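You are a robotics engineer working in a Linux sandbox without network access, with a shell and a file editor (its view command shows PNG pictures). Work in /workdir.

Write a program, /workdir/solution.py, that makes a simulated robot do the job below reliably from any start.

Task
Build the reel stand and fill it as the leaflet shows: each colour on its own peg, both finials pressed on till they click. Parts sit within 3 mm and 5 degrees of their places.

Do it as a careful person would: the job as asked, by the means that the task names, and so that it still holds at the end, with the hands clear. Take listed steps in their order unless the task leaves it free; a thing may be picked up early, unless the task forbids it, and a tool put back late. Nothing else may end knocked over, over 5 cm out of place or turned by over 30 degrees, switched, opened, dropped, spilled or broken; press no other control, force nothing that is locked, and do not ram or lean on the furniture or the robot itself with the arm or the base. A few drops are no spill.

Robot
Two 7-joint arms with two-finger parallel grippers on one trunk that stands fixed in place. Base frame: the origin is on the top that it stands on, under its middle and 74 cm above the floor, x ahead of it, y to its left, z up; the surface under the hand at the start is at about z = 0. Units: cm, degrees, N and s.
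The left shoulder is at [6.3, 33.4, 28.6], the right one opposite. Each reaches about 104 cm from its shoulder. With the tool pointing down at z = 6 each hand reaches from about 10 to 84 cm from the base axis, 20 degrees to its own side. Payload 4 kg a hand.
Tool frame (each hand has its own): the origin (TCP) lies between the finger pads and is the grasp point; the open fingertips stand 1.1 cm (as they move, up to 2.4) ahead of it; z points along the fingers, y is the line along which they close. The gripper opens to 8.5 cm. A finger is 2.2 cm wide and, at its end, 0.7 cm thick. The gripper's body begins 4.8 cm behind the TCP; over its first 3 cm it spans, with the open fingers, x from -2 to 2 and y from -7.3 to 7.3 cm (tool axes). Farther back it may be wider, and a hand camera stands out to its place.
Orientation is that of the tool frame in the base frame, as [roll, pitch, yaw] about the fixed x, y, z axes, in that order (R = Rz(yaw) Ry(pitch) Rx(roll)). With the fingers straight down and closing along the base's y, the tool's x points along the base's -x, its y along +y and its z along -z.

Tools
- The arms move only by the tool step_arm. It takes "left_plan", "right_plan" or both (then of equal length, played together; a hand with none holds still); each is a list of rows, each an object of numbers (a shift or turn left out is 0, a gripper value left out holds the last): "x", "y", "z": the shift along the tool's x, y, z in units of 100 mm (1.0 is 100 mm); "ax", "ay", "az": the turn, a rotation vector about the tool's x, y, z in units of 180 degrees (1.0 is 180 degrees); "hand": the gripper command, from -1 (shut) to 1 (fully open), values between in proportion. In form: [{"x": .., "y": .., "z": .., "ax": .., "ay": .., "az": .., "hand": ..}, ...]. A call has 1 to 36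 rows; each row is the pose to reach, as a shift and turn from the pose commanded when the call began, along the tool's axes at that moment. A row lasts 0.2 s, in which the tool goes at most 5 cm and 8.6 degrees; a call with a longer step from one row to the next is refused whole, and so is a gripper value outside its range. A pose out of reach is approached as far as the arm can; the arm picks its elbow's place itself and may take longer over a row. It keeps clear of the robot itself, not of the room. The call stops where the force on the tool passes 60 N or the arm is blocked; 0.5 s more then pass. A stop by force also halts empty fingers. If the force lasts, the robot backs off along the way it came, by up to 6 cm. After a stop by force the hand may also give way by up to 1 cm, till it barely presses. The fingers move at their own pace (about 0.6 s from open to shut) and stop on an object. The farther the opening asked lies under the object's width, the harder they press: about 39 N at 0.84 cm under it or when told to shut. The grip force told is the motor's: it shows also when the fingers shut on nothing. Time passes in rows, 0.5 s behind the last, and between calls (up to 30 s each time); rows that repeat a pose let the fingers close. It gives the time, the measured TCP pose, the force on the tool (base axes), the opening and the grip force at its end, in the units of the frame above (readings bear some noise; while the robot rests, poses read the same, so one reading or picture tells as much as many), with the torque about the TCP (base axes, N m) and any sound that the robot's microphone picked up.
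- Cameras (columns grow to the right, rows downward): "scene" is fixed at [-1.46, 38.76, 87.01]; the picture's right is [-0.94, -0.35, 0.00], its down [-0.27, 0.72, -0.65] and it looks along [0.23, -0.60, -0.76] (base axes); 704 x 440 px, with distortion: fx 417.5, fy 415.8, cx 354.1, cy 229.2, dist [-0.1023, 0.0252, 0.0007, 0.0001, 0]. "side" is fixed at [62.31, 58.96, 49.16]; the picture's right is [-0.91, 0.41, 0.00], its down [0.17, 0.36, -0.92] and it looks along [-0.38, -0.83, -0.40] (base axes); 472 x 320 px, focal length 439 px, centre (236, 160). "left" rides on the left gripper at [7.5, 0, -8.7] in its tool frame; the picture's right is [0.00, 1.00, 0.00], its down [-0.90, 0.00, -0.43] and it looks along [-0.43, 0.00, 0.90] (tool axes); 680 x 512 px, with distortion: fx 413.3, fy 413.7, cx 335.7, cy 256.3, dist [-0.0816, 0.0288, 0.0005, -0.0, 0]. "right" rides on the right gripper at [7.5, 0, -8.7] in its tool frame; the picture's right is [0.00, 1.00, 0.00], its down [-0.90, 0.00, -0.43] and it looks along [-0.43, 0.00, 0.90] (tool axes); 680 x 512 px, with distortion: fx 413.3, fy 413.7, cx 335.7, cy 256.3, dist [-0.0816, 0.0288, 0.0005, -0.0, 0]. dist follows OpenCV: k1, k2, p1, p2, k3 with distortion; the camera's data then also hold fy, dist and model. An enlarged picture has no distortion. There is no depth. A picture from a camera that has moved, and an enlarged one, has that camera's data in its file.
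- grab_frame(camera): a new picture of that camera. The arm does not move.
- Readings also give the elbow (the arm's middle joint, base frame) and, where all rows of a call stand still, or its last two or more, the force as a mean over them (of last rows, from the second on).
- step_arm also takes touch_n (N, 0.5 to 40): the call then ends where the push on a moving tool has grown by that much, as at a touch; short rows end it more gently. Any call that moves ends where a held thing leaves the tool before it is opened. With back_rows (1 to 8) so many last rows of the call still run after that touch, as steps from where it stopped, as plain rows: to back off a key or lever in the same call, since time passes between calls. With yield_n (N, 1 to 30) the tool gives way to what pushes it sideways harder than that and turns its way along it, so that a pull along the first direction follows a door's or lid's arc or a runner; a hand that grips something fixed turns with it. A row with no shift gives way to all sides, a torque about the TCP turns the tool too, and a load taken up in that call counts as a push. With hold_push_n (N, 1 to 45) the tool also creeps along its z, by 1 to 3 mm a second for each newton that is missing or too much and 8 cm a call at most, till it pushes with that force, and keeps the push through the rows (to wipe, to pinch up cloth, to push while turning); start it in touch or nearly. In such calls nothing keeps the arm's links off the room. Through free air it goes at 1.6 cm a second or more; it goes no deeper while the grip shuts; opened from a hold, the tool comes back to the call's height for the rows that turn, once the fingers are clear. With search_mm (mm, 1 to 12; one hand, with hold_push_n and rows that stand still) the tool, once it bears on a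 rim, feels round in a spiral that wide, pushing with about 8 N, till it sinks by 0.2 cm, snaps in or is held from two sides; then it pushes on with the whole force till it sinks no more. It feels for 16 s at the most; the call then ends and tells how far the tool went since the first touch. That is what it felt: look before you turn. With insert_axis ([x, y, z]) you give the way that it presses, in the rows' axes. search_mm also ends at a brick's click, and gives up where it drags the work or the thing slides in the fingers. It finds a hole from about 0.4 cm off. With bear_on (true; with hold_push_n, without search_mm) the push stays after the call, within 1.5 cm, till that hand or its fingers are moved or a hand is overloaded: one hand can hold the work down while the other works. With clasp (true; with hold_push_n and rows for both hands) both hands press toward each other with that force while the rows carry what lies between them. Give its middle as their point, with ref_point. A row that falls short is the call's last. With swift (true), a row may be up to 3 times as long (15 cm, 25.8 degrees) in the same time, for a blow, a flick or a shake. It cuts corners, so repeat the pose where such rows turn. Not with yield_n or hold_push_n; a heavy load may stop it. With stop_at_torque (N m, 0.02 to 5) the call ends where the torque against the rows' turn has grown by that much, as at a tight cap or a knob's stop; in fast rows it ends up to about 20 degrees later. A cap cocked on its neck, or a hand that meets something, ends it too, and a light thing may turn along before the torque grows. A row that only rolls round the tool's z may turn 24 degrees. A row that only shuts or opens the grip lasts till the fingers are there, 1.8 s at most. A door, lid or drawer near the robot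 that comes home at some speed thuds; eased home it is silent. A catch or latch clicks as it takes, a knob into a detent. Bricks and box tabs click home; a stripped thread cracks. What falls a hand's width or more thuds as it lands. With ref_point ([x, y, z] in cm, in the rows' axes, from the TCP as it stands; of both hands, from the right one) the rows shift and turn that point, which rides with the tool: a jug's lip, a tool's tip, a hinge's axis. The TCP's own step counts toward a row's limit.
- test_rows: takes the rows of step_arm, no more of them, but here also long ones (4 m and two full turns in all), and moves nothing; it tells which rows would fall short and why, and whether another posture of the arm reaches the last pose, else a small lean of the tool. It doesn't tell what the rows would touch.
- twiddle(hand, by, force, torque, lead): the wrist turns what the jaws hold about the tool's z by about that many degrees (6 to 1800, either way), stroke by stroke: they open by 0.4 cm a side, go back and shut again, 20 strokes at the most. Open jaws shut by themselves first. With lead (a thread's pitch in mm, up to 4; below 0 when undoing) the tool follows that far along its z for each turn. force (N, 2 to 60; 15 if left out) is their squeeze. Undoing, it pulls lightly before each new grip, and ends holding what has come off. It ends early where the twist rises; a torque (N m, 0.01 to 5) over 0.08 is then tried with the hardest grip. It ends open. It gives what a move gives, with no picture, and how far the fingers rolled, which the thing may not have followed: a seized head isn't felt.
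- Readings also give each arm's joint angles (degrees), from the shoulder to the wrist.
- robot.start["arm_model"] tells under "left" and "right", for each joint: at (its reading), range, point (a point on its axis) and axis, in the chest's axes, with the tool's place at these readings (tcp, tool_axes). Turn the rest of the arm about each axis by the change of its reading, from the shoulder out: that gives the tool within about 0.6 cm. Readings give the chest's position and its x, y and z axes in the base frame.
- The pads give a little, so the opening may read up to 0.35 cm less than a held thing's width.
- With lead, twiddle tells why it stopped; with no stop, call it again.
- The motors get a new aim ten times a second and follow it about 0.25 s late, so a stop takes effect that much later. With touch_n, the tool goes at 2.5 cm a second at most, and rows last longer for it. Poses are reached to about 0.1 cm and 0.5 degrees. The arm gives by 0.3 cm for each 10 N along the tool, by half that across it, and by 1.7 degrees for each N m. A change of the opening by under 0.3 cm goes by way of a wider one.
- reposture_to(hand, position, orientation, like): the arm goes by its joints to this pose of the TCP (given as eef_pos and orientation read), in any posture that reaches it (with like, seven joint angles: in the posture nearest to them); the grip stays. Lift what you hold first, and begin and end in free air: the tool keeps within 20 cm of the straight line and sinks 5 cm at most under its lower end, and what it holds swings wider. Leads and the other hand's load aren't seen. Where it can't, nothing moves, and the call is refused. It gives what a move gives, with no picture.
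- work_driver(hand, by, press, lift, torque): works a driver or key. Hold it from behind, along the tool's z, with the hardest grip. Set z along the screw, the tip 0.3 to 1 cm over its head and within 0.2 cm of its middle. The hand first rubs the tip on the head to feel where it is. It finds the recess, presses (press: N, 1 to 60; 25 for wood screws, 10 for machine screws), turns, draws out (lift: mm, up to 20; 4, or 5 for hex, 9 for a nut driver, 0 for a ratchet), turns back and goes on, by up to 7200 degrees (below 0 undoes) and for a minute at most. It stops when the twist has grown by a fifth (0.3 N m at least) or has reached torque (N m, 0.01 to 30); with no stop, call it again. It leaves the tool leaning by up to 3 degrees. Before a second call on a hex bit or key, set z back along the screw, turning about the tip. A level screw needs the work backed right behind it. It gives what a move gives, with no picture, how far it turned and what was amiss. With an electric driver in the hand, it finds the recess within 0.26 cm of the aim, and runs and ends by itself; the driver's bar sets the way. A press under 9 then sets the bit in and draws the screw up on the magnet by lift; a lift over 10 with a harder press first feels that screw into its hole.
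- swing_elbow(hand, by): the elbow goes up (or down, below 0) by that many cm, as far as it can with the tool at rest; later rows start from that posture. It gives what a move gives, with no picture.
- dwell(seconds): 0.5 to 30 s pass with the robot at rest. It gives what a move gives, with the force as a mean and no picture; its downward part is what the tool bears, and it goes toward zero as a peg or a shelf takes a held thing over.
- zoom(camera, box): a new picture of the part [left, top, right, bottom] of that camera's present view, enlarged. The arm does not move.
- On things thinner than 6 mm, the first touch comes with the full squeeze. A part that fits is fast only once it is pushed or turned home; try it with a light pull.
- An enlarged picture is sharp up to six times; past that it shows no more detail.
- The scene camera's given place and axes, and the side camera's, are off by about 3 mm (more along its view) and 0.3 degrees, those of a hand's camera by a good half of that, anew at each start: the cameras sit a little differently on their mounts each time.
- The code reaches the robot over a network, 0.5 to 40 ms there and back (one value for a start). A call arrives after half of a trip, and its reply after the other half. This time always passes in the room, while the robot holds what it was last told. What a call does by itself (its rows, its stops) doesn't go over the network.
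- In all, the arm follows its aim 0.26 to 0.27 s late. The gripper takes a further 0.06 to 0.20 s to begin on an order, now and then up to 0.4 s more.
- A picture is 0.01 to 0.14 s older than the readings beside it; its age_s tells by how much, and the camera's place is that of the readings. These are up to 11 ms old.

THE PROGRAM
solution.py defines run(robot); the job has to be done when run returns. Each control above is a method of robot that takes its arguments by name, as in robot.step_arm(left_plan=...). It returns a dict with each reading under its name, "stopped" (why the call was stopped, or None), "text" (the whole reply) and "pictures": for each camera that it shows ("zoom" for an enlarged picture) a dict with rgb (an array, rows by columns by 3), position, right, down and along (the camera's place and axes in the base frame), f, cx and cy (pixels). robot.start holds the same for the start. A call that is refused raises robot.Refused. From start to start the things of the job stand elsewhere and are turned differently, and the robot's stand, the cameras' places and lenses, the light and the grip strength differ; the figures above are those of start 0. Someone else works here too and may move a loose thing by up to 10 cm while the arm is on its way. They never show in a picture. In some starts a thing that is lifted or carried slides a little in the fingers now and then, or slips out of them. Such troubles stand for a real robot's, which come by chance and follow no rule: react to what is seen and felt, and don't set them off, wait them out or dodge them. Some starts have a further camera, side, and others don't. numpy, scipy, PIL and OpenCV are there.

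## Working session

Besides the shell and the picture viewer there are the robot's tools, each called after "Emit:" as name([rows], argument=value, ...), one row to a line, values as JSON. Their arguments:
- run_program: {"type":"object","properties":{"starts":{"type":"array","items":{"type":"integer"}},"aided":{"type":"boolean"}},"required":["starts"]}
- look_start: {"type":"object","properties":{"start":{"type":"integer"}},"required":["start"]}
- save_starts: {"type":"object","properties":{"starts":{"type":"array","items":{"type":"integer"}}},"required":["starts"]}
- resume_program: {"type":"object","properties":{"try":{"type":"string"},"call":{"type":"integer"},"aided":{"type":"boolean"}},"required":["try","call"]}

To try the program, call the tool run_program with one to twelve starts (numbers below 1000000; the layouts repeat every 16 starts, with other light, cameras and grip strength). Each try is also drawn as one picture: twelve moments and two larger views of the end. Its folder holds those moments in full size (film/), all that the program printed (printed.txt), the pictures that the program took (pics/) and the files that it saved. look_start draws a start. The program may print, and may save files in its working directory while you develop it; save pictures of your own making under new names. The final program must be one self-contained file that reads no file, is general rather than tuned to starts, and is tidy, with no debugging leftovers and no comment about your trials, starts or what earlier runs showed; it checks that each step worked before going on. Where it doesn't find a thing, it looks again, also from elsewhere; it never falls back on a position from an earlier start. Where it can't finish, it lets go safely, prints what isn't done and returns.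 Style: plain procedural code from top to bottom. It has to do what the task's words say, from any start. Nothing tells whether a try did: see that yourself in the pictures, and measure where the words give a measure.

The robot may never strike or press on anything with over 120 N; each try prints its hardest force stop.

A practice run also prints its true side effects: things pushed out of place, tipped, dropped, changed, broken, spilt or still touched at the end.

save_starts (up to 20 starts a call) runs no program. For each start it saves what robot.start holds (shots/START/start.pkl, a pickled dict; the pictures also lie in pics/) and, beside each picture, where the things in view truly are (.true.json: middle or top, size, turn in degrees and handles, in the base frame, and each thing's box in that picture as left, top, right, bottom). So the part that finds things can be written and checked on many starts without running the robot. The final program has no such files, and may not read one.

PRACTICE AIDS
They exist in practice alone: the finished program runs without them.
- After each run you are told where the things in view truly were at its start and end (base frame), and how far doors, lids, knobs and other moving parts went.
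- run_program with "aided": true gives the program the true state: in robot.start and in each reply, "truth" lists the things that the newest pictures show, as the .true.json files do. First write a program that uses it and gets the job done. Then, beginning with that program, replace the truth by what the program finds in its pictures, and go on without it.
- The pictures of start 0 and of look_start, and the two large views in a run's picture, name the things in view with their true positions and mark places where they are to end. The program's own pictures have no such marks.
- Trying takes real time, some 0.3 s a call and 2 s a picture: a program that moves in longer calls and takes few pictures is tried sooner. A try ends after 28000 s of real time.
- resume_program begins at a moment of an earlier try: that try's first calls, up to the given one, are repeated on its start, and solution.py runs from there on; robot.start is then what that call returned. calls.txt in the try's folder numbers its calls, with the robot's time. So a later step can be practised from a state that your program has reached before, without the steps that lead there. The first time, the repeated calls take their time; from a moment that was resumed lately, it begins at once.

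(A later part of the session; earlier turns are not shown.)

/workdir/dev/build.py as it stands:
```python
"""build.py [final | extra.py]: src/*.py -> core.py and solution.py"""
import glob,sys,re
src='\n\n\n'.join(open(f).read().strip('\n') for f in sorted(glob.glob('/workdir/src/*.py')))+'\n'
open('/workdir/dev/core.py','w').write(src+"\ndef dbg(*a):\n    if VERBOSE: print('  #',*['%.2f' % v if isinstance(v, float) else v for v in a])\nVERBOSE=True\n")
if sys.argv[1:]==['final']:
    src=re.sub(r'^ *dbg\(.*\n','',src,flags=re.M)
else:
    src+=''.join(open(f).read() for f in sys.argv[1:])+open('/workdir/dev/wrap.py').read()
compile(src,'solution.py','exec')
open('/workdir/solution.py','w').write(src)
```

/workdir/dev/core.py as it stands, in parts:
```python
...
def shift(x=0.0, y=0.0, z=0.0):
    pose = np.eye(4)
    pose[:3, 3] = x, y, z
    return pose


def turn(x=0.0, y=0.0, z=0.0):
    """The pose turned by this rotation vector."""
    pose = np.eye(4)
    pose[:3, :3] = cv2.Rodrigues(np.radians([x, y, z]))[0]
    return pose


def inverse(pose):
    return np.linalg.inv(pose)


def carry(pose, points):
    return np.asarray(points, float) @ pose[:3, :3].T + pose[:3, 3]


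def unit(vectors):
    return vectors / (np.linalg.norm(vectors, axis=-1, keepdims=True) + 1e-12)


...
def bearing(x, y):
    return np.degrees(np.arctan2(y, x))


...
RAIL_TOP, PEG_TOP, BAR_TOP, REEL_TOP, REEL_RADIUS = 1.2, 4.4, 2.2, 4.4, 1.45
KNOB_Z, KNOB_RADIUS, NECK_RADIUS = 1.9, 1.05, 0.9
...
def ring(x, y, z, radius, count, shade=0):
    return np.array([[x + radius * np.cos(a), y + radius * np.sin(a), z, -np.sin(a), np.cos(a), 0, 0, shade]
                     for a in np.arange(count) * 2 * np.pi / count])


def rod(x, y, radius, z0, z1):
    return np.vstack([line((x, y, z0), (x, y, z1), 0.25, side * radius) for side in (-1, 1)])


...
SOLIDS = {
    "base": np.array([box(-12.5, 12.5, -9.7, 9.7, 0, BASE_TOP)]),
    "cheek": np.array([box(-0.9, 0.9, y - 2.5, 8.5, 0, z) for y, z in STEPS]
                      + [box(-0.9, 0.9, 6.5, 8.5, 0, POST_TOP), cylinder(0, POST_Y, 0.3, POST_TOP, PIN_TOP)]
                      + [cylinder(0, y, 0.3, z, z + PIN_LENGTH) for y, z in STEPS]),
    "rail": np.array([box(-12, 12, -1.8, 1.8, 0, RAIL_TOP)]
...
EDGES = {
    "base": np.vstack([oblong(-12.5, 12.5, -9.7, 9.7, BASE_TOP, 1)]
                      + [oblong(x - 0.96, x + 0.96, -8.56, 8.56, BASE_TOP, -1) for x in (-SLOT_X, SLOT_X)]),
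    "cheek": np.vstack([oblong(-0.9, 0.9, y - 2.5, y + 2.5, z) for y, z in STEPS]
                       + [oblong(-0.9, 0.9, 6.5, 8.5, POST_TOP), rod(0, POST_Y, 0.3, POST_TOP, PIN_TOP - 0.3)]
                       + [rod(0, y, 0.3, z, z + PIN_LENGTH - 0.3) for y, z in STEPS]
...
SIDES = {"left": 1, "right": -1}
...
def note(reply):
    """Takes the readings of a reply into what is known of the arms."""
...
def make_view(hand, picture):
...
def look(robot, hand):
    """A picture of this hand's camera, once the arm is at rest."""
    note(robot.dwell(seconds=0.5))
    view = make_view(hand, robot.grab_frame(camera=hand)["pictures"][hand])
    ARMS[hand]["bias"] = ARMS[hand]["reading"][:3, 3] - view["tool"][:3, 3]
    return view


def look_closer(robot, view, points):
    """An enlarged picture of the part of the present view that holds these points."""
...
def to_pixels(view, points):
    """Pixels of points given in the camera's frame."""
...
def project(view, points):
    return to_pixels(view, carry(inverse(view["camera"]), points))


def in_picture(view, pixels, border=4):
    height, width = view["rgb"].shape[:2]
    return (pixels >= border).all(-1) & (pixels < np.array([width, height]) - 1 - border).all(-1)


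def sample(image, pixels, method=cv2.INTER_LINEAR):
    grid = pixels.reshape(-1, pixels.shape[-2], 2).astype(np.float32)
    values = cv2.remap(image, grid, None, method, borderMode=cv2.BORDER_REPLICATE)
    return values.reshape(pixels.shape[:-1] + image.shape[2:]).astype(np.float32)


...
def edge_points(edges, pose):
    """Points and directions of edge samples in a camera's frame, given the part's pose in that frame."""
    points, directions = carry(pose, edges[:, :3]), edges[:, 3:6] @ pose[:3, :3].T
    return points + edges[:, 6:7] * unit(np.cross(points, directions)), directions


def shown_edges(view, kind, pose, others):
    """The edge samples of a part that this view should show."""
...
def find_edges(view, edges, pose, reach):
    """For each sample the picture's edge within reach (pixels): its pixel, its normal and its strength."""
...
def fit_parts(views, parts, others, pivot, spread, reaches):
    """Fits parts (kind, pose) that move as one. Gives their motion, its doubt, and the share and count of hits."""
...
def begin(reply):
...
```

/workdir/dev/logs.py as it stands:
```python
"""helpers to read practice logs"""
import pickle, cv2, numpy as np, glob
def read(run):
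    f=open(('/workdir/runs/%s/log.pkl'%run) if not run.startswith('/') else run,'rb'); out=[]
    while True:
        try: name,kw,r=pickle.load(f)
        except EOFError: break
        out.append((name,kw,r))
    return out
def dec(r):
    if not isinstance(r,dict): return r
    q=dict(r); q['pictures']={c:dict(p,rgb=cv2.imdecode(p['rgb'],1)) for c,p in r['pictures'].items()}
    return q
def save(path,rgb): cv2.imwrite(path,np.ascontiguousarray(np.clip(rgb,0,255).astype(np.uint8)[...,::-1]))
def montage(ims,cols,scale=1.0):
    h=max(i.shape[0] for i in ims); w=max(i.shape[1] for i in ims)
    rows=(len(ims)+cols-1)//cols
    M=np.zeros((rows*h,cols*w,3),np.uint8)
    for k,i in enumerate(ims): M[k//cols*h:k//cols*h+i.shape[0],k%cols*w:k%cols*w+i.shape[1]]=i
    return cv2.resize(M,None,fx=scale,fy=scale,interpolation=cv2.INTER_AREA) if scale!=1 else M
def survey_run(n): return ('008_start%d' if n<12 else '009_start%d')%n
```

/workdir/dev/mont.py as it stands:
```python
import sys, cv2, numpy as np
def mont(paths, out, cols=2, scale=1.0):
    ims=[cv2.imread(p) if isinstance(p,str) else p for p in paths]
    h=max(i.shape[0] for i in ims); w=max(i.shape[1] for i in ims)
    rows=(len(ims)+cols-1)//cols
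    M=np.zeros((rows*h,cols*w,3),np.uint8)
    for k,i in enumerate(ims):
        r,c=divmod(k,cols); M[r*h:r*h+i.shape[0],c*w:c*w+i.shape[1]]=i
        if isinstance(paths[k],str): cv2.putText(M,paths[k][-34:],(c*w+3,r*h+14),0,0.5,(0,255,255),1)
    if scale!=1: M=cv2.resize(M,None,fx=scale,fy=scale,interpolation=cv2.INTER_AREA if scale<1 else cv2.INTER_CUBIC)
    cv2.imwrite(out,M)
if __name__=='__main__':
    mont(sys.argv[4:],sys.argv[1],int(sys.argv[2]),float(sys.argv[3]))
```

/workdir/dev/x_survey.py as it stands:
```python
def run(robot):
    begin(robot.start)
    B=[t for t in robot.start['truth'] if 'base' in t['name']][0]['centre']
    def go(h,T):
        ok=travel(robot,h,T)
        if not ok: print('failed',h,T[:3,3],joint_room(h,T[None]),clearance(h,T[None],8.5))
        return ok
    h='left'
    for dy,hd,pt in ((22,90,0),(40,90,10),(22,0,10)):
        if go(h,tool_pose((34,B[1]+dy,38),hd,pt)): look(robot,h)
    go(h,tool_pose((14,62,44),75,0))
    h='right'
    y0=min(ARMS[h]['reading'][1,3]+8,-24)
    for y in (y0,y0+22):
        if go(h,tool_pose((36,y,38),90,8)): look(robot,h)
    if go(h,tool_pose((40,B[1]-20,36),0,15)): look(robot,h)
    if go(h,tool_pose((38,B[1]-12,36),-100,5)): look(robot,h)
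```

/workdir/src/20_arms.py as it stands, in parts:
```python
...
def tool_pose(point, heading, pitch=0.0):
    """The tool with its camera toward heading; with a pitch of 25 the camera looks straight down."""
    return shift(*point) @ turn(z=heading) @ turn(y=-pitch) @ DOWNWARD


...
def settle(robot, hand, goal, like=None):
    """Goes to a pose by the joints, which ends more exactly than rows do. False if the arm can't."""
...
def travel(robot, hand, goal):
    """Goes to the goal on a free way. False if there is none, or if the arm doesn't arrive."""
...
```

View /workdir/view/s_all.png

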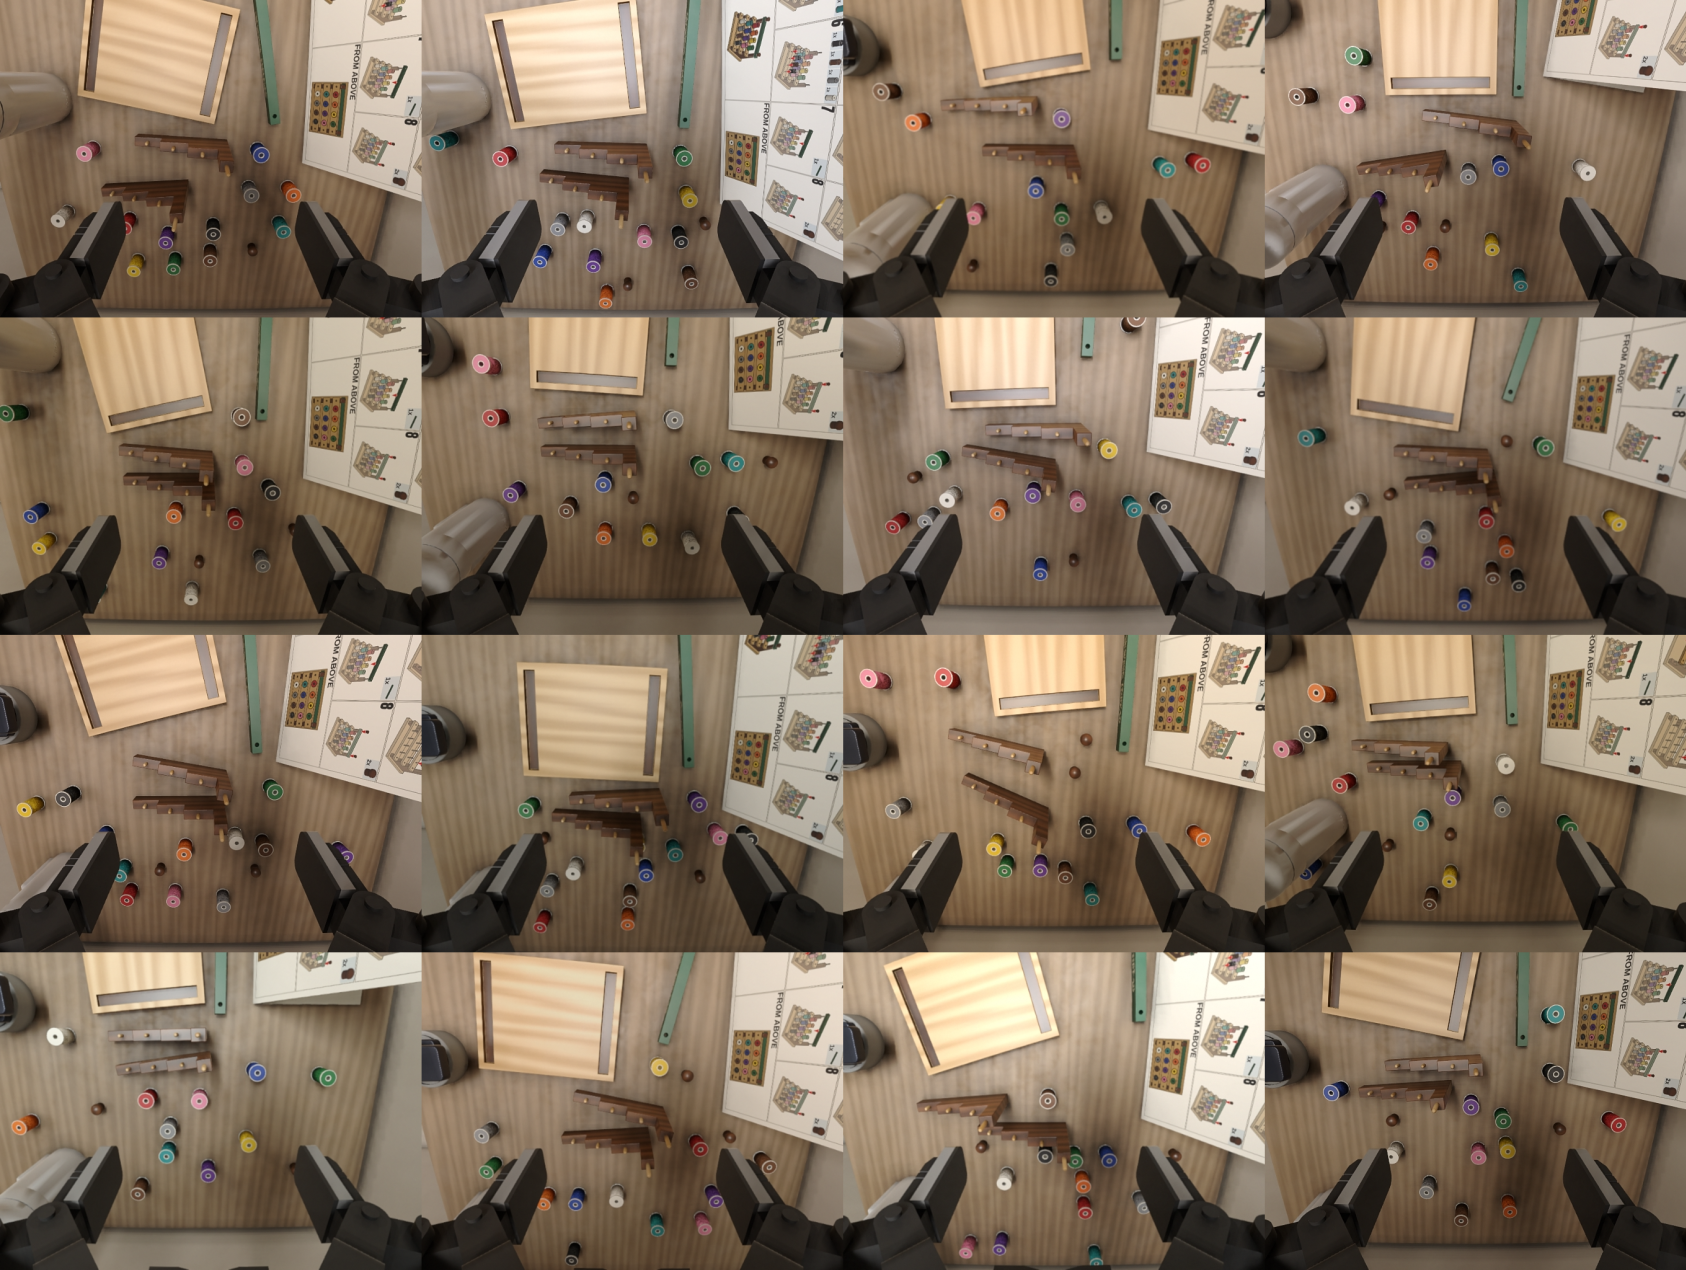

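```bash
cd /workdir && cat > src/40_finding.py <<'EOF'
# ------------------------------------------------------------------------------------------ finding parts

CELL, BINS = 0.25, 24
FLAT = (1.0, 1.0, 0.0, 0.0, 0.0, 10.0)


def picture_edges(view):
    """Rays through the picture's edge pixels, and through points one pixel farther along each edge."""
    image = cv2.GaussianBlur(np.sqrt(view["rgb"] + np.float32(10)), (0, 0), 0.7)
    across, down = (cv2.Sobel(image, cv2.CV_32F, *order) for order in ((1, 0), (0, 1)))
    rows, columns = np.nonzero(cv2.Canny(np.int16(100 * across), np.int16(100 * down), 130, 220, L2gradient=True))
    slopes = np.stack([across[rows, columns], down[rows, columns]], -1)
    slope = unit(slopes[np.arange(len(rows)), (slopes ** 2).sum(2).argmax(1)])
    pixels = np.c_[columns, rows]
    return rays_through(view, pixels), rays_through(view, pixels + np.c_[-slope[:, 1], slope[:, 0]])


def on_level(view, rays, z):
    eye = view["camera"][:3, 3]
    return eye + rays * ((z - eye[2]) / np.minimum(rays[..., 2:], -1e-3))


def guesses(view, kind, most):
    """Rough poses at which such a part may stand on the table, by how much of its outline the view shows."""
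    outline = OUTLINES[kind]
    if "edges" not in view:
        view["edges"] = picture_edges(view)
    steep = unit(view["edges"][0])[:, 2] < -0.6
    if steep.sum() < 20:
        return []
    floor = on_level(view, view["edges"][0][steep], 0)[:, :2]
    rim = int(np.linalg.norm(outline[:, :2], axis=1).max() / CELL) + 2
    corner, size = floor.min(0), (np.ptp(floor, axis=0) / CELL).astype(int) + 1
    maps = {}
    for z in set(outline[:, 2]):
        points, ahead = (on_level(view, rays[steep], z)[:, :2] for rays in view["edges"])
        cells = np.clip(np.round((points - corner) / CELL).astype(int) + rim, 0, size + 2 * rim - 1)
        grid = np.zeros((BINS, *size + 2 * rim), np.uint8)
        for slack in (-0.7, 0, 0.7):
            grid[np.round(bearing(*(ahead - points).T) * BINS / 360 + slack).astype(int) % BINS, cells[:, 0], cells[:, 1]] = 1
        lighter = np.array([cv2.dilate(plane, np.ones((3, 3), np.uint8)) for plane in grid]) + grid
        darker = np.roll(lighter, BINS // 2, 0)
        maps.update({(z, 1): lighter, (z, -1): darker, (z, 0): np.maximum(lighter, darker)})
    best, best_yaw = np.zeros(size, np.uint8), np.zeros(size, np.int16)
    for yaw in range(0, SYMMETRY[kind] or 1, 2):
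        cells = np.round(carry(turn(z=yaw), outline[:, :3])[:, :2] / CELL).astype(int) + rim
        bins = np.round((bearing(*outline[:, 3:5].T) + yaw) * BINS / 360).astype(int) % BINS
        votes = np.zeros(size, np.uint8)
        for (i, j), k, z, shade in zip(cells, bins, outline[:, 2], outline[:, 7]):
            votes += maps[z, shade][k, i:i + size[0], j:j + size[1]]
        best_yaw[votes > best] = yaw
        best = np.maximum(best, votes)
    found = []
    while len(found) < most and best.max() > 0.7 * len(outline):
        i, j = np.unravel_index(best.argmax(), size)
        found.append((best[i, j] / (2 * len(outline)), shift(*corner + CELL * np.array([i, j])) @ turn(z=best_yaw[i, j])))
        cv2.circle(best, (int(j), int(i)), int(2.2 / CELL), 0, -1)
    return found
EOF
python3 - <<'EOF'
import re
p='/workdir/src/30_pictures.py'; s=open(p).read()
s=s.replace('''def in_picture(view''','''def rays_through(view, pixels):
    lens = np.array([[view["focal"][0], 0, view["middle"][0]], [0, view["focal"][1], view["middle"][1]], [0, 0, 1]])
    flat = cv2.undistortPoints(np.vstack([pixels, [0, 0]]).astype(float)[:, None], lens, view["dist"])[:-1, 0]
    return np.c_[flat, np.ones(len(flat))] @ view["camera"][:3, :3].T


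def in_picture(view''')
open(p,'w').write(s)
p='/workdir/src/15_parts.py'; s=open(p).read()
s+='''OUTLINES = {kind: level[::len(level) // 100 + 1] for kind, edges in EDGES.items()
            for level in [edges[(edges[:, 5] == 0) & (edges[:, 6] == 0)]]}
OUTLINES.update(reel=np.vstack([ring(0, 0, REEL_TOP, REEL_RADIUS, 40, 1), ring(0, 0, REEL_TOP, 0.39, 16, -1)]),
                finial=ring(0, 0, KNOB_Z - 0.2, KNOB_RADIUS, 32, -1))
SYMMETRY = {"base": 180, "cheek": 360, "rail": 180, "bar": 180, "reel": 0, "finial": 0}
COUNTS = {"base": 1, "cheek": 2, "reel": 12, "rail": 3, "bar": 1, "finial": 2}
'''
open(p,'w').write(s)
EOF
python3 dev/build.py dev/x_survey.py; cd dev; cat > sv.py <<'EOF'
from logs import *
import core
from core import *
import time
np.set_printoptions(precision=2,suppress=True,linewidth=200)
def load(n, run=None, with_start=True):
    L=read(run or survey_run(n)); st=dec(L[0][2]); begin(st)
    views=[make_view(h,st['pictures'][h]) for h in SIDES] if with_start else []
    truth={t['name']:t for t in st.get('truth',[])}
    for nm,kw,r in L[1:]:
        if not isinstance(r,dict): continue
        if 'time' in r and 'left_eef_pos' in r: note(r)
        for t in r.get('truth') or []: truth[t['name']]=t
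        if nm=='grab_frame': views.append(make_view(kw['camera'],dec(r)['pictures'][kw['camera']]))
    return views,truth
def draw(view,parts,scale=1,others=()):
    im=cv2.resize(view['rgb'],None,fx=scale,fy=scale,interpolation=cv2.INTER_CUBIC)
    for kind,pose in parts:
        e=shown_edges(view,kind,pose,[(p,SOLIDS[k]) for k,p in parts if p is not pose]+list(others))
        if not len(e): continue
        px=to_pixels(view,edge_points(e,inverse(view['camera'])@pose)[0])
        for u,v in (px+0.5)*scale-0.5: cv2.circle(im,(int(round(u)),int(round(v))),1,(0,255,255),-1)
    return im
EOF
cat > t5.py <<'EOF'
from sv import *
views,truth=load(0)
for t in truth.values(): print(t)
v=views[6]
for kind in COUNTS:
    t=time.time(); G=guesses(v,kind,COUNTS[kind]+3); print(kind,time.time()-t)
    for s,p in G:
        t=time.time()
        m,d,share,count=fit_parts([v],[(kind,p)],[],p,FLAT,(0.4,0.2,0.1))
        q=m@p
        print('  %.2f'%s,p[:2,3],round(bearing(*p[:2,0])),'->',q[:2,3],'%.1f'%bearing(*q[:2,0]),'%.2f %d  %.2fs'%(share,count,time.time()-t))
EOF
python3 t5.py | cut -c1-200
```

```text
{'name': 'reel stand base', 'centre': [26.8, -25.7, 0.9], 'size': [25.0, 19.4, 1.8], 'yaw': 168.0, 'tilt': 0, 'foot_top_z': [0.0, 1.8]}
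{'name': 'stepped cheek', 'centre': [23.5, -50.5, 8.4], 'size': [1.8, 17.0, 16.8], 'yaw': -87.0, 'tilt': 0, 'foot_top_z': [0.0, 16.8]}
{'name': 'peg rail', 'centre': [32.9, 13.0, 2.2], 'size': [24.0, 3.6, 4.4], 'yaw': -163.0, 'tilt': 0, 'foot_top_z': [0.0, 4.4]}
{'name': 'white thread reel', 'centre': [6.1, -56.4, 2.2], 'size': [2.9, 2.8, 4.4], 'yaw': 30.0, 'tilt': 0, 'foot_top_z': [0.0, 4.4]}
{'name': 'grey thread reel', 'centre': [44.0, -50.8, 2.2], 'size': [2.9, 2.8, 4.4], 'yaw': 35.0, 'tilt': 0, 'foot_top_z': [0.0, 4.4]}
{'name': 'brown thread reel', 'centre': [36.3, -65.6, 2.2], 'size': [2.9, 2.8, 4.4], 'yaw': -59.0, 'tilt': 0, 'foot_top_z': [0.0, 4.4]}
{'name': 'black thread reel', 'centre': [36.9, -59.2, 2.2], 'size': [2.9, 2.8, 4.4], 'yaw': -106.0, 'tilt': 0, 'foot_top_z': [0.0, 4.4]}
{'name': 'teal thread reel', 'centre': [50.8, -58.8, 2.2], 'size': [2.9, 2.8, 4.4], 'yaw': -6.0, 'tilt': 0, 'foot_top_z': [0.0, 4.4]}
{'name': 'blue thread reel', 'centre': [45.3, -42.9, 2.2], 'size': [2.9, 2.8, 4.4], 'yaw': 86.0, 'tilt': 0, 'foot_top_z': [0.0, 4.4]}
{'name': 'purple thread reel', 'centre': [27.3, -61.2, 2.2], 'size': [2.9, 2.8, 4.4], 'yaw': 65.0, 'tilt': 0, 'foot_top_z': [0.0, 4.4]}
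{'name': 'pink thread reel', 'centre': [13.6, -42.6, 2.2], 'size': [2.9, 2.8, 4.4], 'yaw': -99.0, 'tilt': 0, 'foot_top_z': [0.0, 4.4]}
{'name': 'red thread reel', 'centre': [19.4, -57.9, 2.2], 'size': [2.9, 2.8, 4.4], 'yaw': 148.0, 'tilt': 0, 'foot_top_z': [0.0, 4.4]}
{'name': 'orange thread reel', 'centre': [51.9, -50.8, 2.2], 'size': [2.9, 2.8, 4.4], 'yaw': 90.0, 'tilt': 0, 'foot_top_z': [0.0, 4.4]}
base 0.18429017066955566
  0.67 [ 26.92 -26.11] 168 -> [ 27.01 -25.9 ] 167.7 0.91 251  0.02s
  0.48 [ 26.42 -28.61] 168 -> [ 26.45 -28.67] 167.8 0.56 184  0.02s
  0.45 [ 27.42 -24.11] 168 -> [ 27.41 -24.12] 168.1 0.65 162  0.02s
  0.42 [ 25.92 -31.11] 168 -> [ 25.92 -30.97] 167.4 0.47 162  0.02s
cheek 0.3321349620819092
  0.83 [ 31.17 -41.61] -94 -> [ 31.11 -41.58] -93.9 0.86 268  0.02s
  0.68 [ 23.67 -50.86] -86 -> [ 23.67 -50.75] -86.8 0.88 257  0.02s
  0.67 [ 37.17 -28.11] -12 -> [ 37.18 -28.06] -12.3 0.58 157  0.02s
  0.61 [ 60.17 -30.86] 96 -> [ 60.23 -30.77] 95.4 0.40 114  0.02s
  0.60 [ 36.67 -30.61] 166 -> [ 36.7  -30.37] 166.6 0.45 147  0.02s
reel 0.00986170768737793
  0.93 [ 45.42 -43.11] 0 -> [ 45.44 -43.13] 0.0 0.93 146  0.01s
  0.89 [ 13.92 -42.86] 0 -> [ 13.82 -42.81] 0.0 0.92 149  0.01s
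  0.88 [  6.42 -56.61] 0 -> [  6.34 -56.58] 0.0 0.56 92  0.01s
  0.88 [ 44.17 -50.86] 0 -> [ 44.09 -51.01] 0.0 0.90 145  0.01s
  0.83 [ 27.42 -61.36] 0 -> [ 27.51 -61.41] 0.0 0.84 138  0.01s
  0.80 [ 51.92 -50.86] 0 -> [ 52.07 -51.02] 0.0 0.90 146  0.01s
  0.77 [ 20.42 -68.36] 0 -> [ 20.33 -68.56] 0.0 0.71 117  0.01s
  0.77 [ 36.92 -59.36] 0 -> [ 37.03 -59.38] 0.0 0.85 139  0.01s
  0.76 [ 50.92 -58.86] 0 -> [ 50.94 -59.  ] 0.0 0.84 137  0.01s
  0.75 [ 36.42 -65.61] 0 -> [ 36.43 -65.8 ] 0.0 0.80 131  0.01s
  0.72 [ 28.67 -67.86] 0 -> [ 28.73 -67.99] 0.0 0.83 135  0.01s
  0.57 [ 55.42 -32.36] 0 -> [ 55.59 -32.23] -0.0 0.39 62  0.01s
  0.55 [ 63.67 -30.36] 0 -> [ 63.7  -30.45] 0.0 0.44 70  0.01s
  0.52 [ 63.92 -28.36] 0 -> [ 63.91 -28.54] -0.0 0.37 60  0.01s
  0.49 [ 63.92 -41.11] 0 -> [ 64.02 -41.26] 0.0 0.37 59  0.01s
rail 0.11940550804138184
  0.54 [ 37.42 -30.36] 78 -> [ 37.54 -30.53] 77.7 0.41 99  0.02s
  0.51 [ 61.42 -36.11] 90 -> [ 61.43 -35.94] 90.2 0.37 89  0.02s
  0.50 [ 62.17 -28.86] 68 -> [ 62.21 -28.87] 68.6 0.37 85  0.02s
  0.50 [ 64.67 -31.11] 92 -> [ 64.62 -31.21] 91.3 0.34 80  0.02s
  0.50 [ 65.67 -46.36] 164 -> [ 65.79 -46.35] 164.1 0.36 86  0.02s
  0.49 [ 64.92 -35.36] 92 -> [ 65.   -35.36] 92.4 0.41 99  0.02s
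bar 0.10805892944335938
  0.62 [ 45.92 -26.11] 100 -> [ 46.01 -26.12] 100.2 1.00 102  0.01s
  0.59 [ 61.67 -35.86] 92 -> [ 61.72 -35.94] 92.4 0.59 83  0.01s
  0.56 [ 36.67 -30.36] 78 -> [ 36.63 -30.58] 77.6 0.44 62  0.01s
  0.56 [ 46.42 -28.36] 100 -> [ 46.31 -27.76] 100.2 0.82 89  0.01s
finial 0.010946035385131836
  0.67 [ 19.17 -71.11] 0 -> [ 19.23 -70.78] -2.1 0.67 30  0.01s
  0.67 [ 65.17 -30.11] 0 -> [ 65.3  -30.14] -1.0 0.59 33  0.01s
  0.66 [ 51.42 -50.11] 0 -> [ 51.38 -50.26] 0.1 0.86 46  0.01s
  0.66 [ 67.17 -41.11] 0 -> [ 67.28 -41.18] -7.1 0.63 32  0.01s
  0.64 [ 53.42 -52.11] 0 -> [ 53.48 -52.12] 1.2 0.77 41  0.01s
```

```bash
cd /workdir && ls runs/006_start3 runs/006_start3/pics | head -60; python3 dev/mont.py view/m6.png 5 0.4 $(ls runs/006_start3/pics/*.png | tail -n +4)
```

```text
runs/006_start3:
calls.txt
ck0.pkl
ck0.png
ck0a.pkl
ck0a.png
ck0b.pkl
ck0b.png
film
film.png
gr0.pkl
gr0.png
gr1.pkl
gr1.png
gr2.pkl
gr2.png
gr3.pkl
gr3.png
gr4.pkl
gr4.png
own0.pkl
own0.png
own1.pkl
own1.png
own2.pkl
own2.png
own3.pkl
own3.png
pics
printed.txt
re0.pkl
re0.png
re0a.pkl
re0a.png
rl0.pkl
rl0.png
rl0a.pkl
rl0a.png
solution.py
top.pkl
top.png
topa.pkl
topa.png
topb.pkl
topb.png

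runs/006_start3/pics:
000_left.json
000_left.png
000_right.json
000_right.png
000_scene.json
000_scene.png
000_side.json
000_side.png
004_left.json
004_left.png
005_left.json
005_left.png
006_zoom.json
```

View /workdir/view/m6.png

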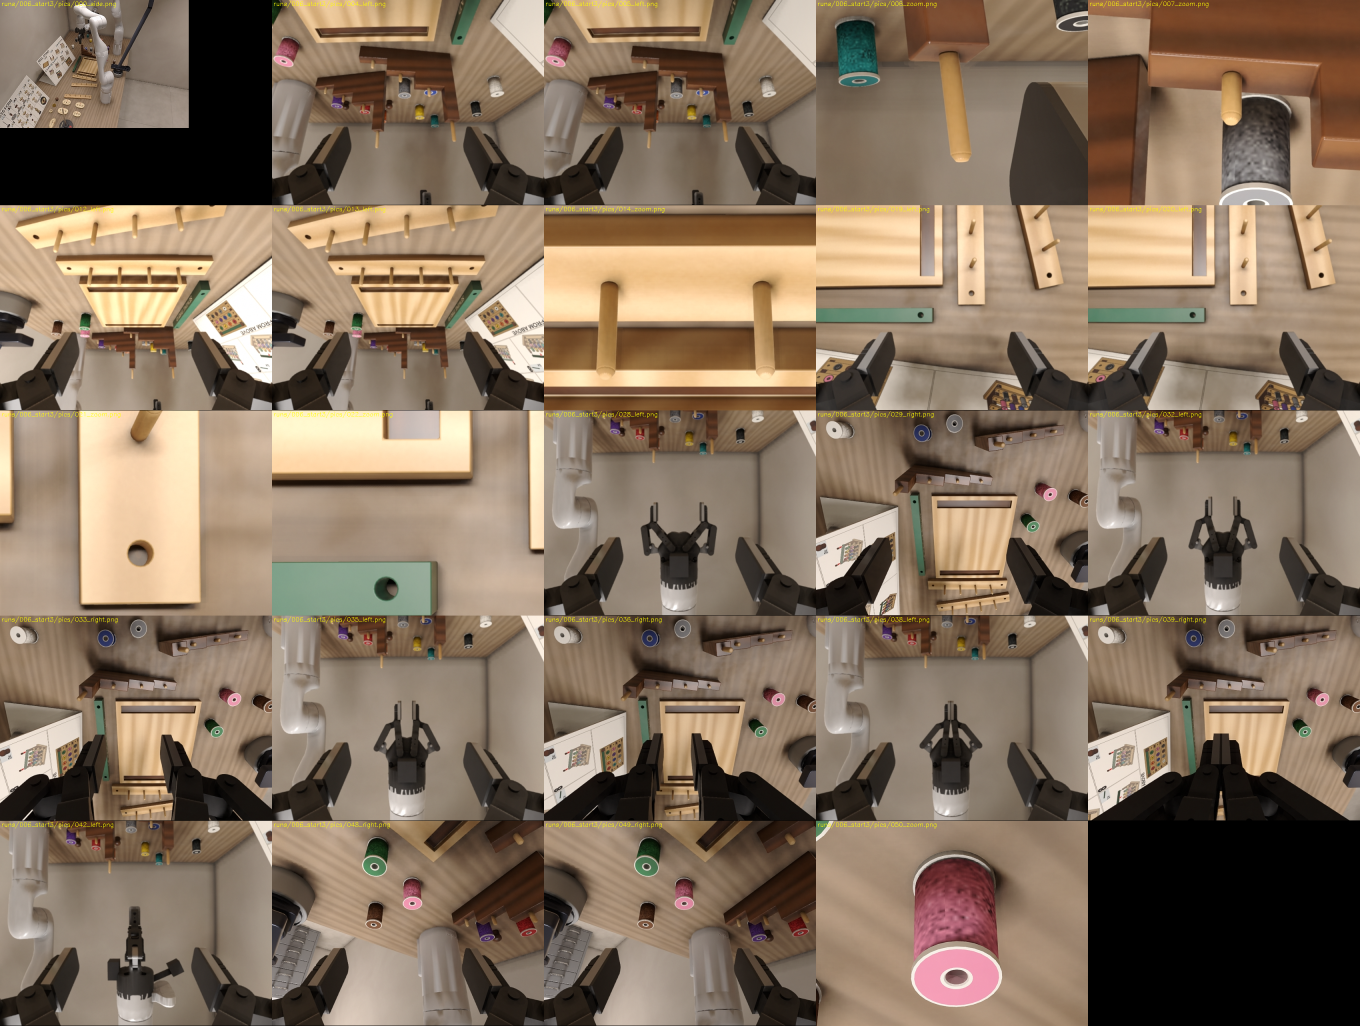

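```bash
cd /workdir/dev && cat > t6.py <<'EOF'
from sv import *
views,truth=load(0)
v=views[5]
for px in ((1525-1088)/0.8,(559-410)/0.8),((1422-1088)/0.8,(607-410)/0.8):
    print(on_level(v,rays_through(v,np.array([px])),1.7))
EOF
python3 t6.py
cat > x_fin.py <<'EOF'
def run(robot):
    begin(robot.start)
    h='right'
    F=np.array([44.8,-64.7,0])
    for dx,z,pt in ((-11,14,-12),(-2,12,0),(2,12,20)):
        T=tool_pose(F+[dx,0,z],180,pt) if 0 else tool_pose(F+[0,dx,z],-90,pt)
        if travel(robot,h,T):
            settle(robot,h,T)
            v=look(robot,h)
            look_closer(robot,v,F+np.array([[-1.5,-1.5,0],[1.5,1.5,3.5],[1.5,1.5,0],[-1.5,-1.5,3.5]]))
        else: print('no way')
EOF
sed -i 's/((-11,14,-12),(-2,12,0),(2,12,20))/((-5,9,-15),(-2,12,0),(2,12,20))/' x_fin.py; cd ..; python3 dev/build.py dev/x_fin.py; python3 - <<'EOF'
import sys; sys.path.insert(0,'/workdir/dev')
from sv import *
views,truth=load(0)
v=views[5]
print(on_level(v,rays_through(v,np.array([[340,375.]])),0))
EOF
```

```text
[[ 59.81 -58.18   1.7 ]]
[[ 45.48 -65.32   1.7 ]]
[[ 36.56 -83.82   0.  ]]
```

```bash
cd /workdir/dev && cat > x_fin.py <<'EOF'
def run(robot):
    begin(robot.start)
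    h='right'
    F=np.array([59.7,-58.1,0])
    d=np.array([np.cos(np.radians(-140)),np.sin(np.radians(-140)),0])
    for dx,z,pt in ((-2,10,20),(2,9,0),(8,8.5,-15)):
        T=tool_pose(F+dx*d+[0,0,z],-140,pt)
        if travel(robot,h,T):
            settle(robot,h,T)
            v=look(robot,h)
            look_closer(robot,v,F+np.array([[-1.2,-1.2,0],[1.2,1.2,3.],[1.2,1.2,0],[-1.2,-1.2,3.]]))
        else: print('no way')
EOF
cd ..; python3 dev/build.py dev/x_fin.py
```

```text
(no output)
```

Emit:
run_program(starts=[0], aided=true)

```text
start 0: the program ran to its end; ended at 12 s after 10 calls; force stops 0; side effects: none; picture: runs/010_start0/film.png
truly, at the start (base frame, cm): reel stand base middle [26.8, -25.7, 0.9], turned 168.0 degrees; stepped cheek middle [30.9, -41.3, 8.4], turned -94.0 degrees; stepped cheek middle [23.5, -50.5, 8.4], turned -87.0 degrees; peg rail middle [38.9, -7.5, 2.2], turned 1.0 degrees; peg rail middle [29.5, -0.3, 2.2], turned -5.0 degrees; peg rail middle [32.9, 13.0, 2.2], turned -163.0 degrees; white thread reel middle [6.1, -56.4, 2.2], turned 30.0 degrees; grey thread reel middle [44.0, -50.8, 2.2], turned 35.0 degrees; brown thread reel middle [36.3, -65.6, 2.2], turned -59.0 degrees; black thread reel middle [36.9, -59.2, 2.2], turned -106.0 degrees; teal thread reel middle [50.8, -58.8, 2.2], turned -6.0 degrees; blue thread reel middle [45.3, -42.9, 2.2], turned 86.0 degrees; purple thread reel middle [27.3, -61.2, 2.2], turned 65.0 degrees; pink thread reel middle [13.6, -42.6, 2.2], turned -99.0 degrees; red thread reel middle [19.4, -57.9, 2.2], turned 148.0 degrees; orange thread reel middle [51.9, -50.8, 2.2], turned 90.0 degrees
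truly, at the end (base frame, cm): reel stand base middle [26.8, -25.7, 0.9], turned 168.0 degrees; stepped cheek middle [30.9, -41.3, 8.4], turned -94.0 degrees; stepped cheek middle [23.5, -50.5, 8.4], turned -87.0 degrees; peg rail middle [38.9, -7.5, 2.2], turned 1.0 degrees; peg rail middle [29.5, -0.3, 2.2], turned -5.0 degrees; peg rail middle [32.9, 13.0, 2.2], turned -163.0 degrees; white thread reel middle [6.1, -56.4, 2.2], turned 30.0 degrees; grey thread reel middle [44.0, -50.8, 2.2], turned 35.0 degrees; brown thread reel middle [36.3, -65.6, 2.2], turned -59.0 degrees; black thread reel middle [36.9, -59.2, 2.2], turned -106.0 degrees; teal thread reel middle [50.8, -58.8, 2.2], turned -6.0 degrees; blue thread reel middle [45.3, -42.9, 2.2], turned 86.0 degrees; purple thread reel middle [27.3, -61.2, 2.2], turned 65.0 degrees; pink thread reel middle [13.6, -42.6, 2.2], turned -99.0 degrees; red thread reel middle [19.4, -57.9, 2.2], turned 148.0 degrees; orange thread reel middle [51.9, -50.8, 2.2], turned 90.0 degrees
no way
real 8 s, cpu 0 s
```

```bash
cd /workdir/dev && cat >> sv.py <<'EOF'
def all_views(run):
    L=read(run); st=dec(L[0][2]); begin(st); views=[]
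    for k,(nm,kw,r) in enumerate(L):
        if not isinstance(r,dict) or k==0: continue
        if 'left_eef_pos' in r: note(r)
        if nm in('grab_frame','zoom'):
            v=make_view(kw['camera'],list(dec(r)['pictures'].values())[0]); v['call']=k; views.append(v)
    return views
EOF
cat > t6.py <<'EOF'
from sv import *
V=all_views('010_start0')
p=shift(59.7,-58.1,0)
m,d,s,c=fit_parts(V[1::2],[('finial',p)],[],p,(1,1,0,0,0,0),(0.4,0.2,0.1)); print(m@p,s,c)
save('/workdir/view/f.png',montage([v['rgb'] for v in V[1::2]]+[draw(v,[('finial',m@p)]) for v in V[1::2]],2))
EOF
python3 t6.py
```

```text
[[  1.     0.     0.    60.22]
 [  0.     1.     0.   -57.74]
 [  0.     0.     1.     0.  ]
 [  0.     0.     0.     1.  ]] 0.72247195 68.634834
```

View /workdir/view/f.png

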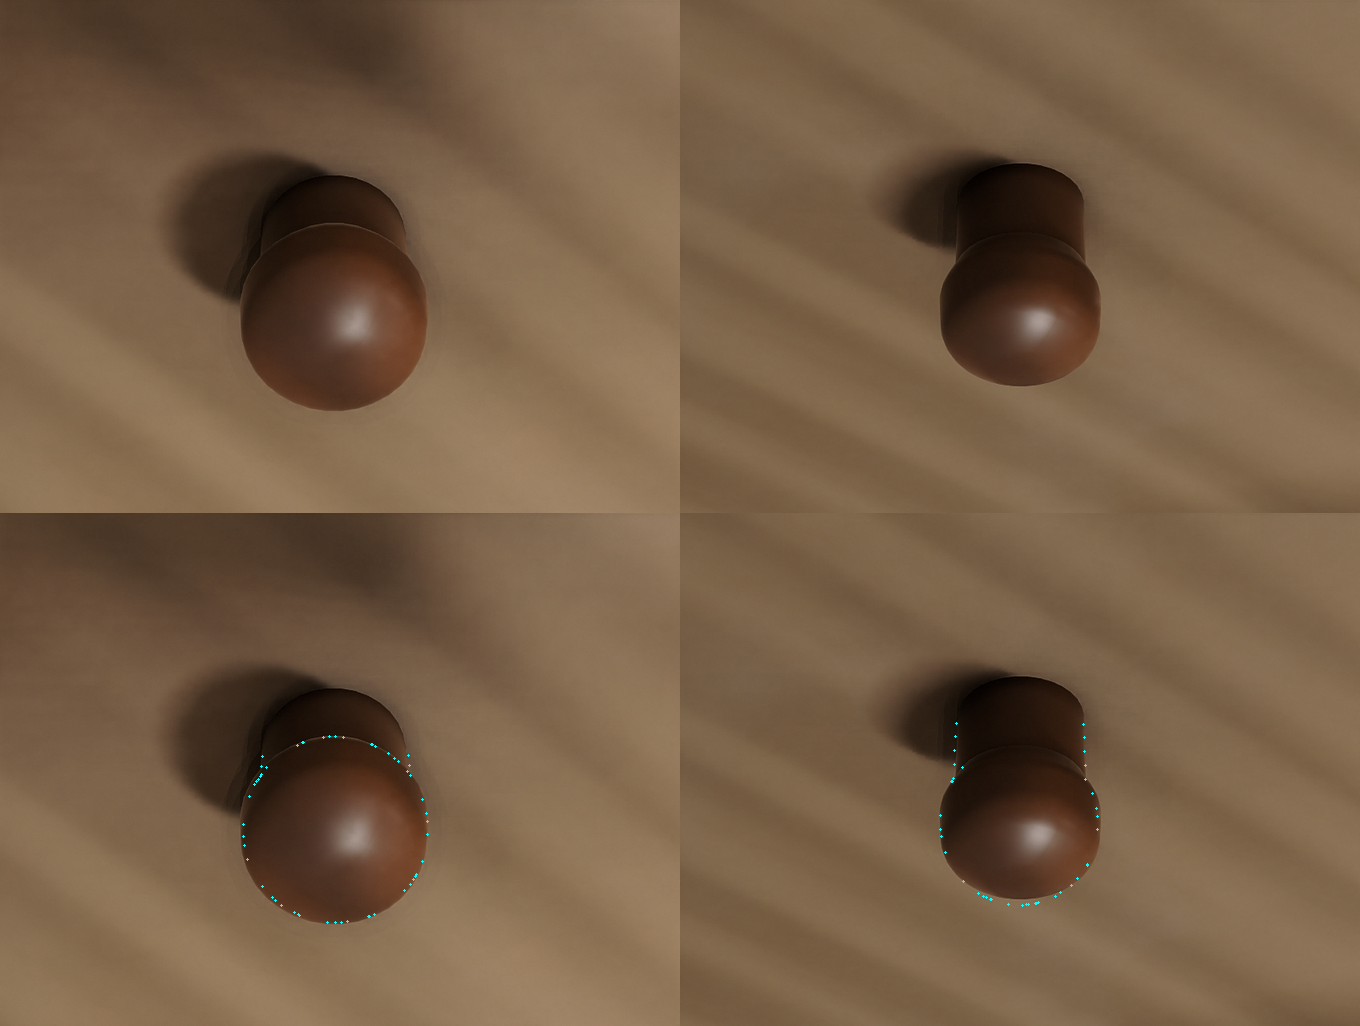

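```bash
cd /workdir/dev && cat > t6.py <<'EOF'
from sv import *
from scipy.optimize import least_squares
V=all_views('010_start0')[1::2]
def model(q):
    x,y,z0,R,rho,zc,rn=q
    a=ring(0,0,zc,R-rho,48); a[:,6]=rho
    return np.vstack([a,ring(0,0,0,rn,32),rod(0,0,rn,0.05,1.1)]),shift(x,y,z0)
q=np.array([60.22,-57.74,0,1.05,0.85,1.9,0.88])
for sgn in (1,-1):
  e,p=model(q); e[:48,6]*=sgn
  print(sgn,np.ptp(to_pixels(V[0],edge_points(e[:48],inverse(V[0]['camera'])@p)[0]),axis=0))
def pts(v,q):
    e,p=model(q); return to_pixels(v,edge_points(e,inverse(v['camera'])@p)[0])
for it in range(4):
    F=[]
    for v in V:
        e,p=model(q); px=pts(v,q)
        hull=cv2.convexHull(px[:48].astype(np.float32)); full=cv2.convexHull(px[48:].astype(np.float32))
        keep=np.array([ (cv2.pointPolygonTest(full,tuple(map(float,u)),True)<-5 or v is V[0]) if i<48 else (cv2.pointPolygonTest(hull,tuple(map(float,u)),True)<-5 and cv2.pointPolygonTest(full,tuple(map(float,u)),True)<1) for i,u in enumerate(px)])
        F.append((keep,)+find_edges(v,e,inverse(v['camera'])@p,8))
    f=lambda q: np.concatenate([(((pts(v,q)-a)*n).sum(1)*(s>0.4))[k] for v,(k,a,n,s) in zip(V,F)])
    r=least_squares(f,q,loss='cauchy'); q=r.x; print(q.round(3).tolist(),np.abs(r.fun).mean())
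ims=[]
for v,(k,*_) in zip(V,F):
    im=v['rgb'].copy()
    for u in pts(v,q)[k]: cv2.circle(im,tuple(np.round(u).astype(int)),1,(0,255,255),-1)
    ims.append(im[130:440,200:480])
save('/workdir/view/f.png',montage(ims,2,2))
EOF
python3 t6.py
```

```text
1 [184.41 180.36]
-1 [114.02 120.37]
[60.246, -57.733, 0.103, 1.093, 0.82, 1.795, 0.896] 0.8683379421632419
[60.245, -57.735, 0.101, 1.093, 0.818, 1.799, 0.896] 0.881693886257363
[60.246, -57.735, 0.1, 1.093, 0.821, 1.798, 0.896] 0.894526511446687
[60.246, -57.735, 0.101, 1.093, 0.818, 1.799, 0.895] 0.881637045410957
```

View /workdir/view/f.png

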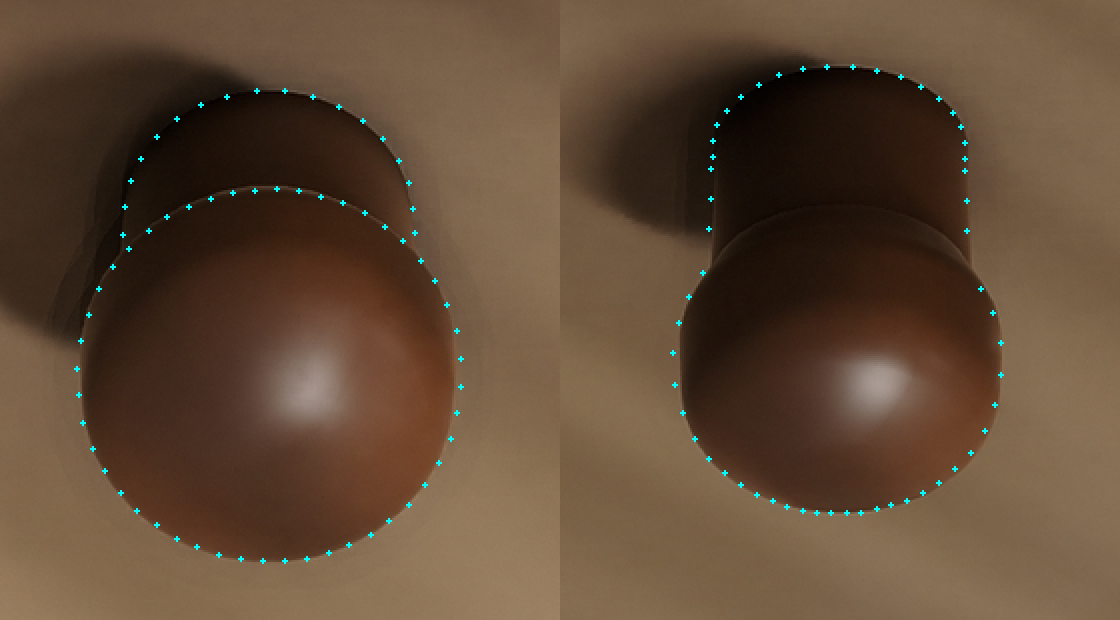

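```bash
cd /workdir/dev && cat > t7.py <<'EOF'
from sv import *
import sys
ims=[]
for n in map(int,sys.argv[1:]):
    views,truth=load(n)
    xs=np.arange(85,-15,-0.25); ys=np.arange(95,-110,-0.25)
    G=np.stack(np.broadcast_arrays(xs[:,None],ys[None,:],0.),-1)
    acc=np.zeros(G.shape); W=np.zeros(G.shape[:2])
    for v in views:
        px=project(v,G); ok=in_picture(v,px)&((px[...,1]<310)|(abs(px[...,0]-340)<130))&(carry(inverse(v['camera']),G)[...,2]>5)
        w=ok*(-unit(G-v['camera'][:3,3])[...,2])
        s=sample(v['rgb'],px); m=w>W; acc[m]=s[m]; W=np.maximum(W,w)
    for v in views:
        r=picture_edges(v)[0]; p=on_level(v,r[unit(r)[:,2]<-0.5],0)
        px=project(v,p); p=p[(px[:,1]<310)|(abs(px[:,0]-340)<130)]
        i=((85-p[:,0])*4).round().astype(int); j=((95-p[:,1])*4).round().astype(int); ok=(i>=0)&(i<len(xs))&(j>=0)&(j<len(ys))
        acc[i[ok],j[ok]]=0.5*acc[i[ok],j[ok]]+(0,127,127)
    ims.append(acc.astype(np.uint8))
save('/workdir/view/f.png',montage(ims,2))
EOF
python3 t7.py 0 2 4 10 12 14
```

```text
(no output)
```

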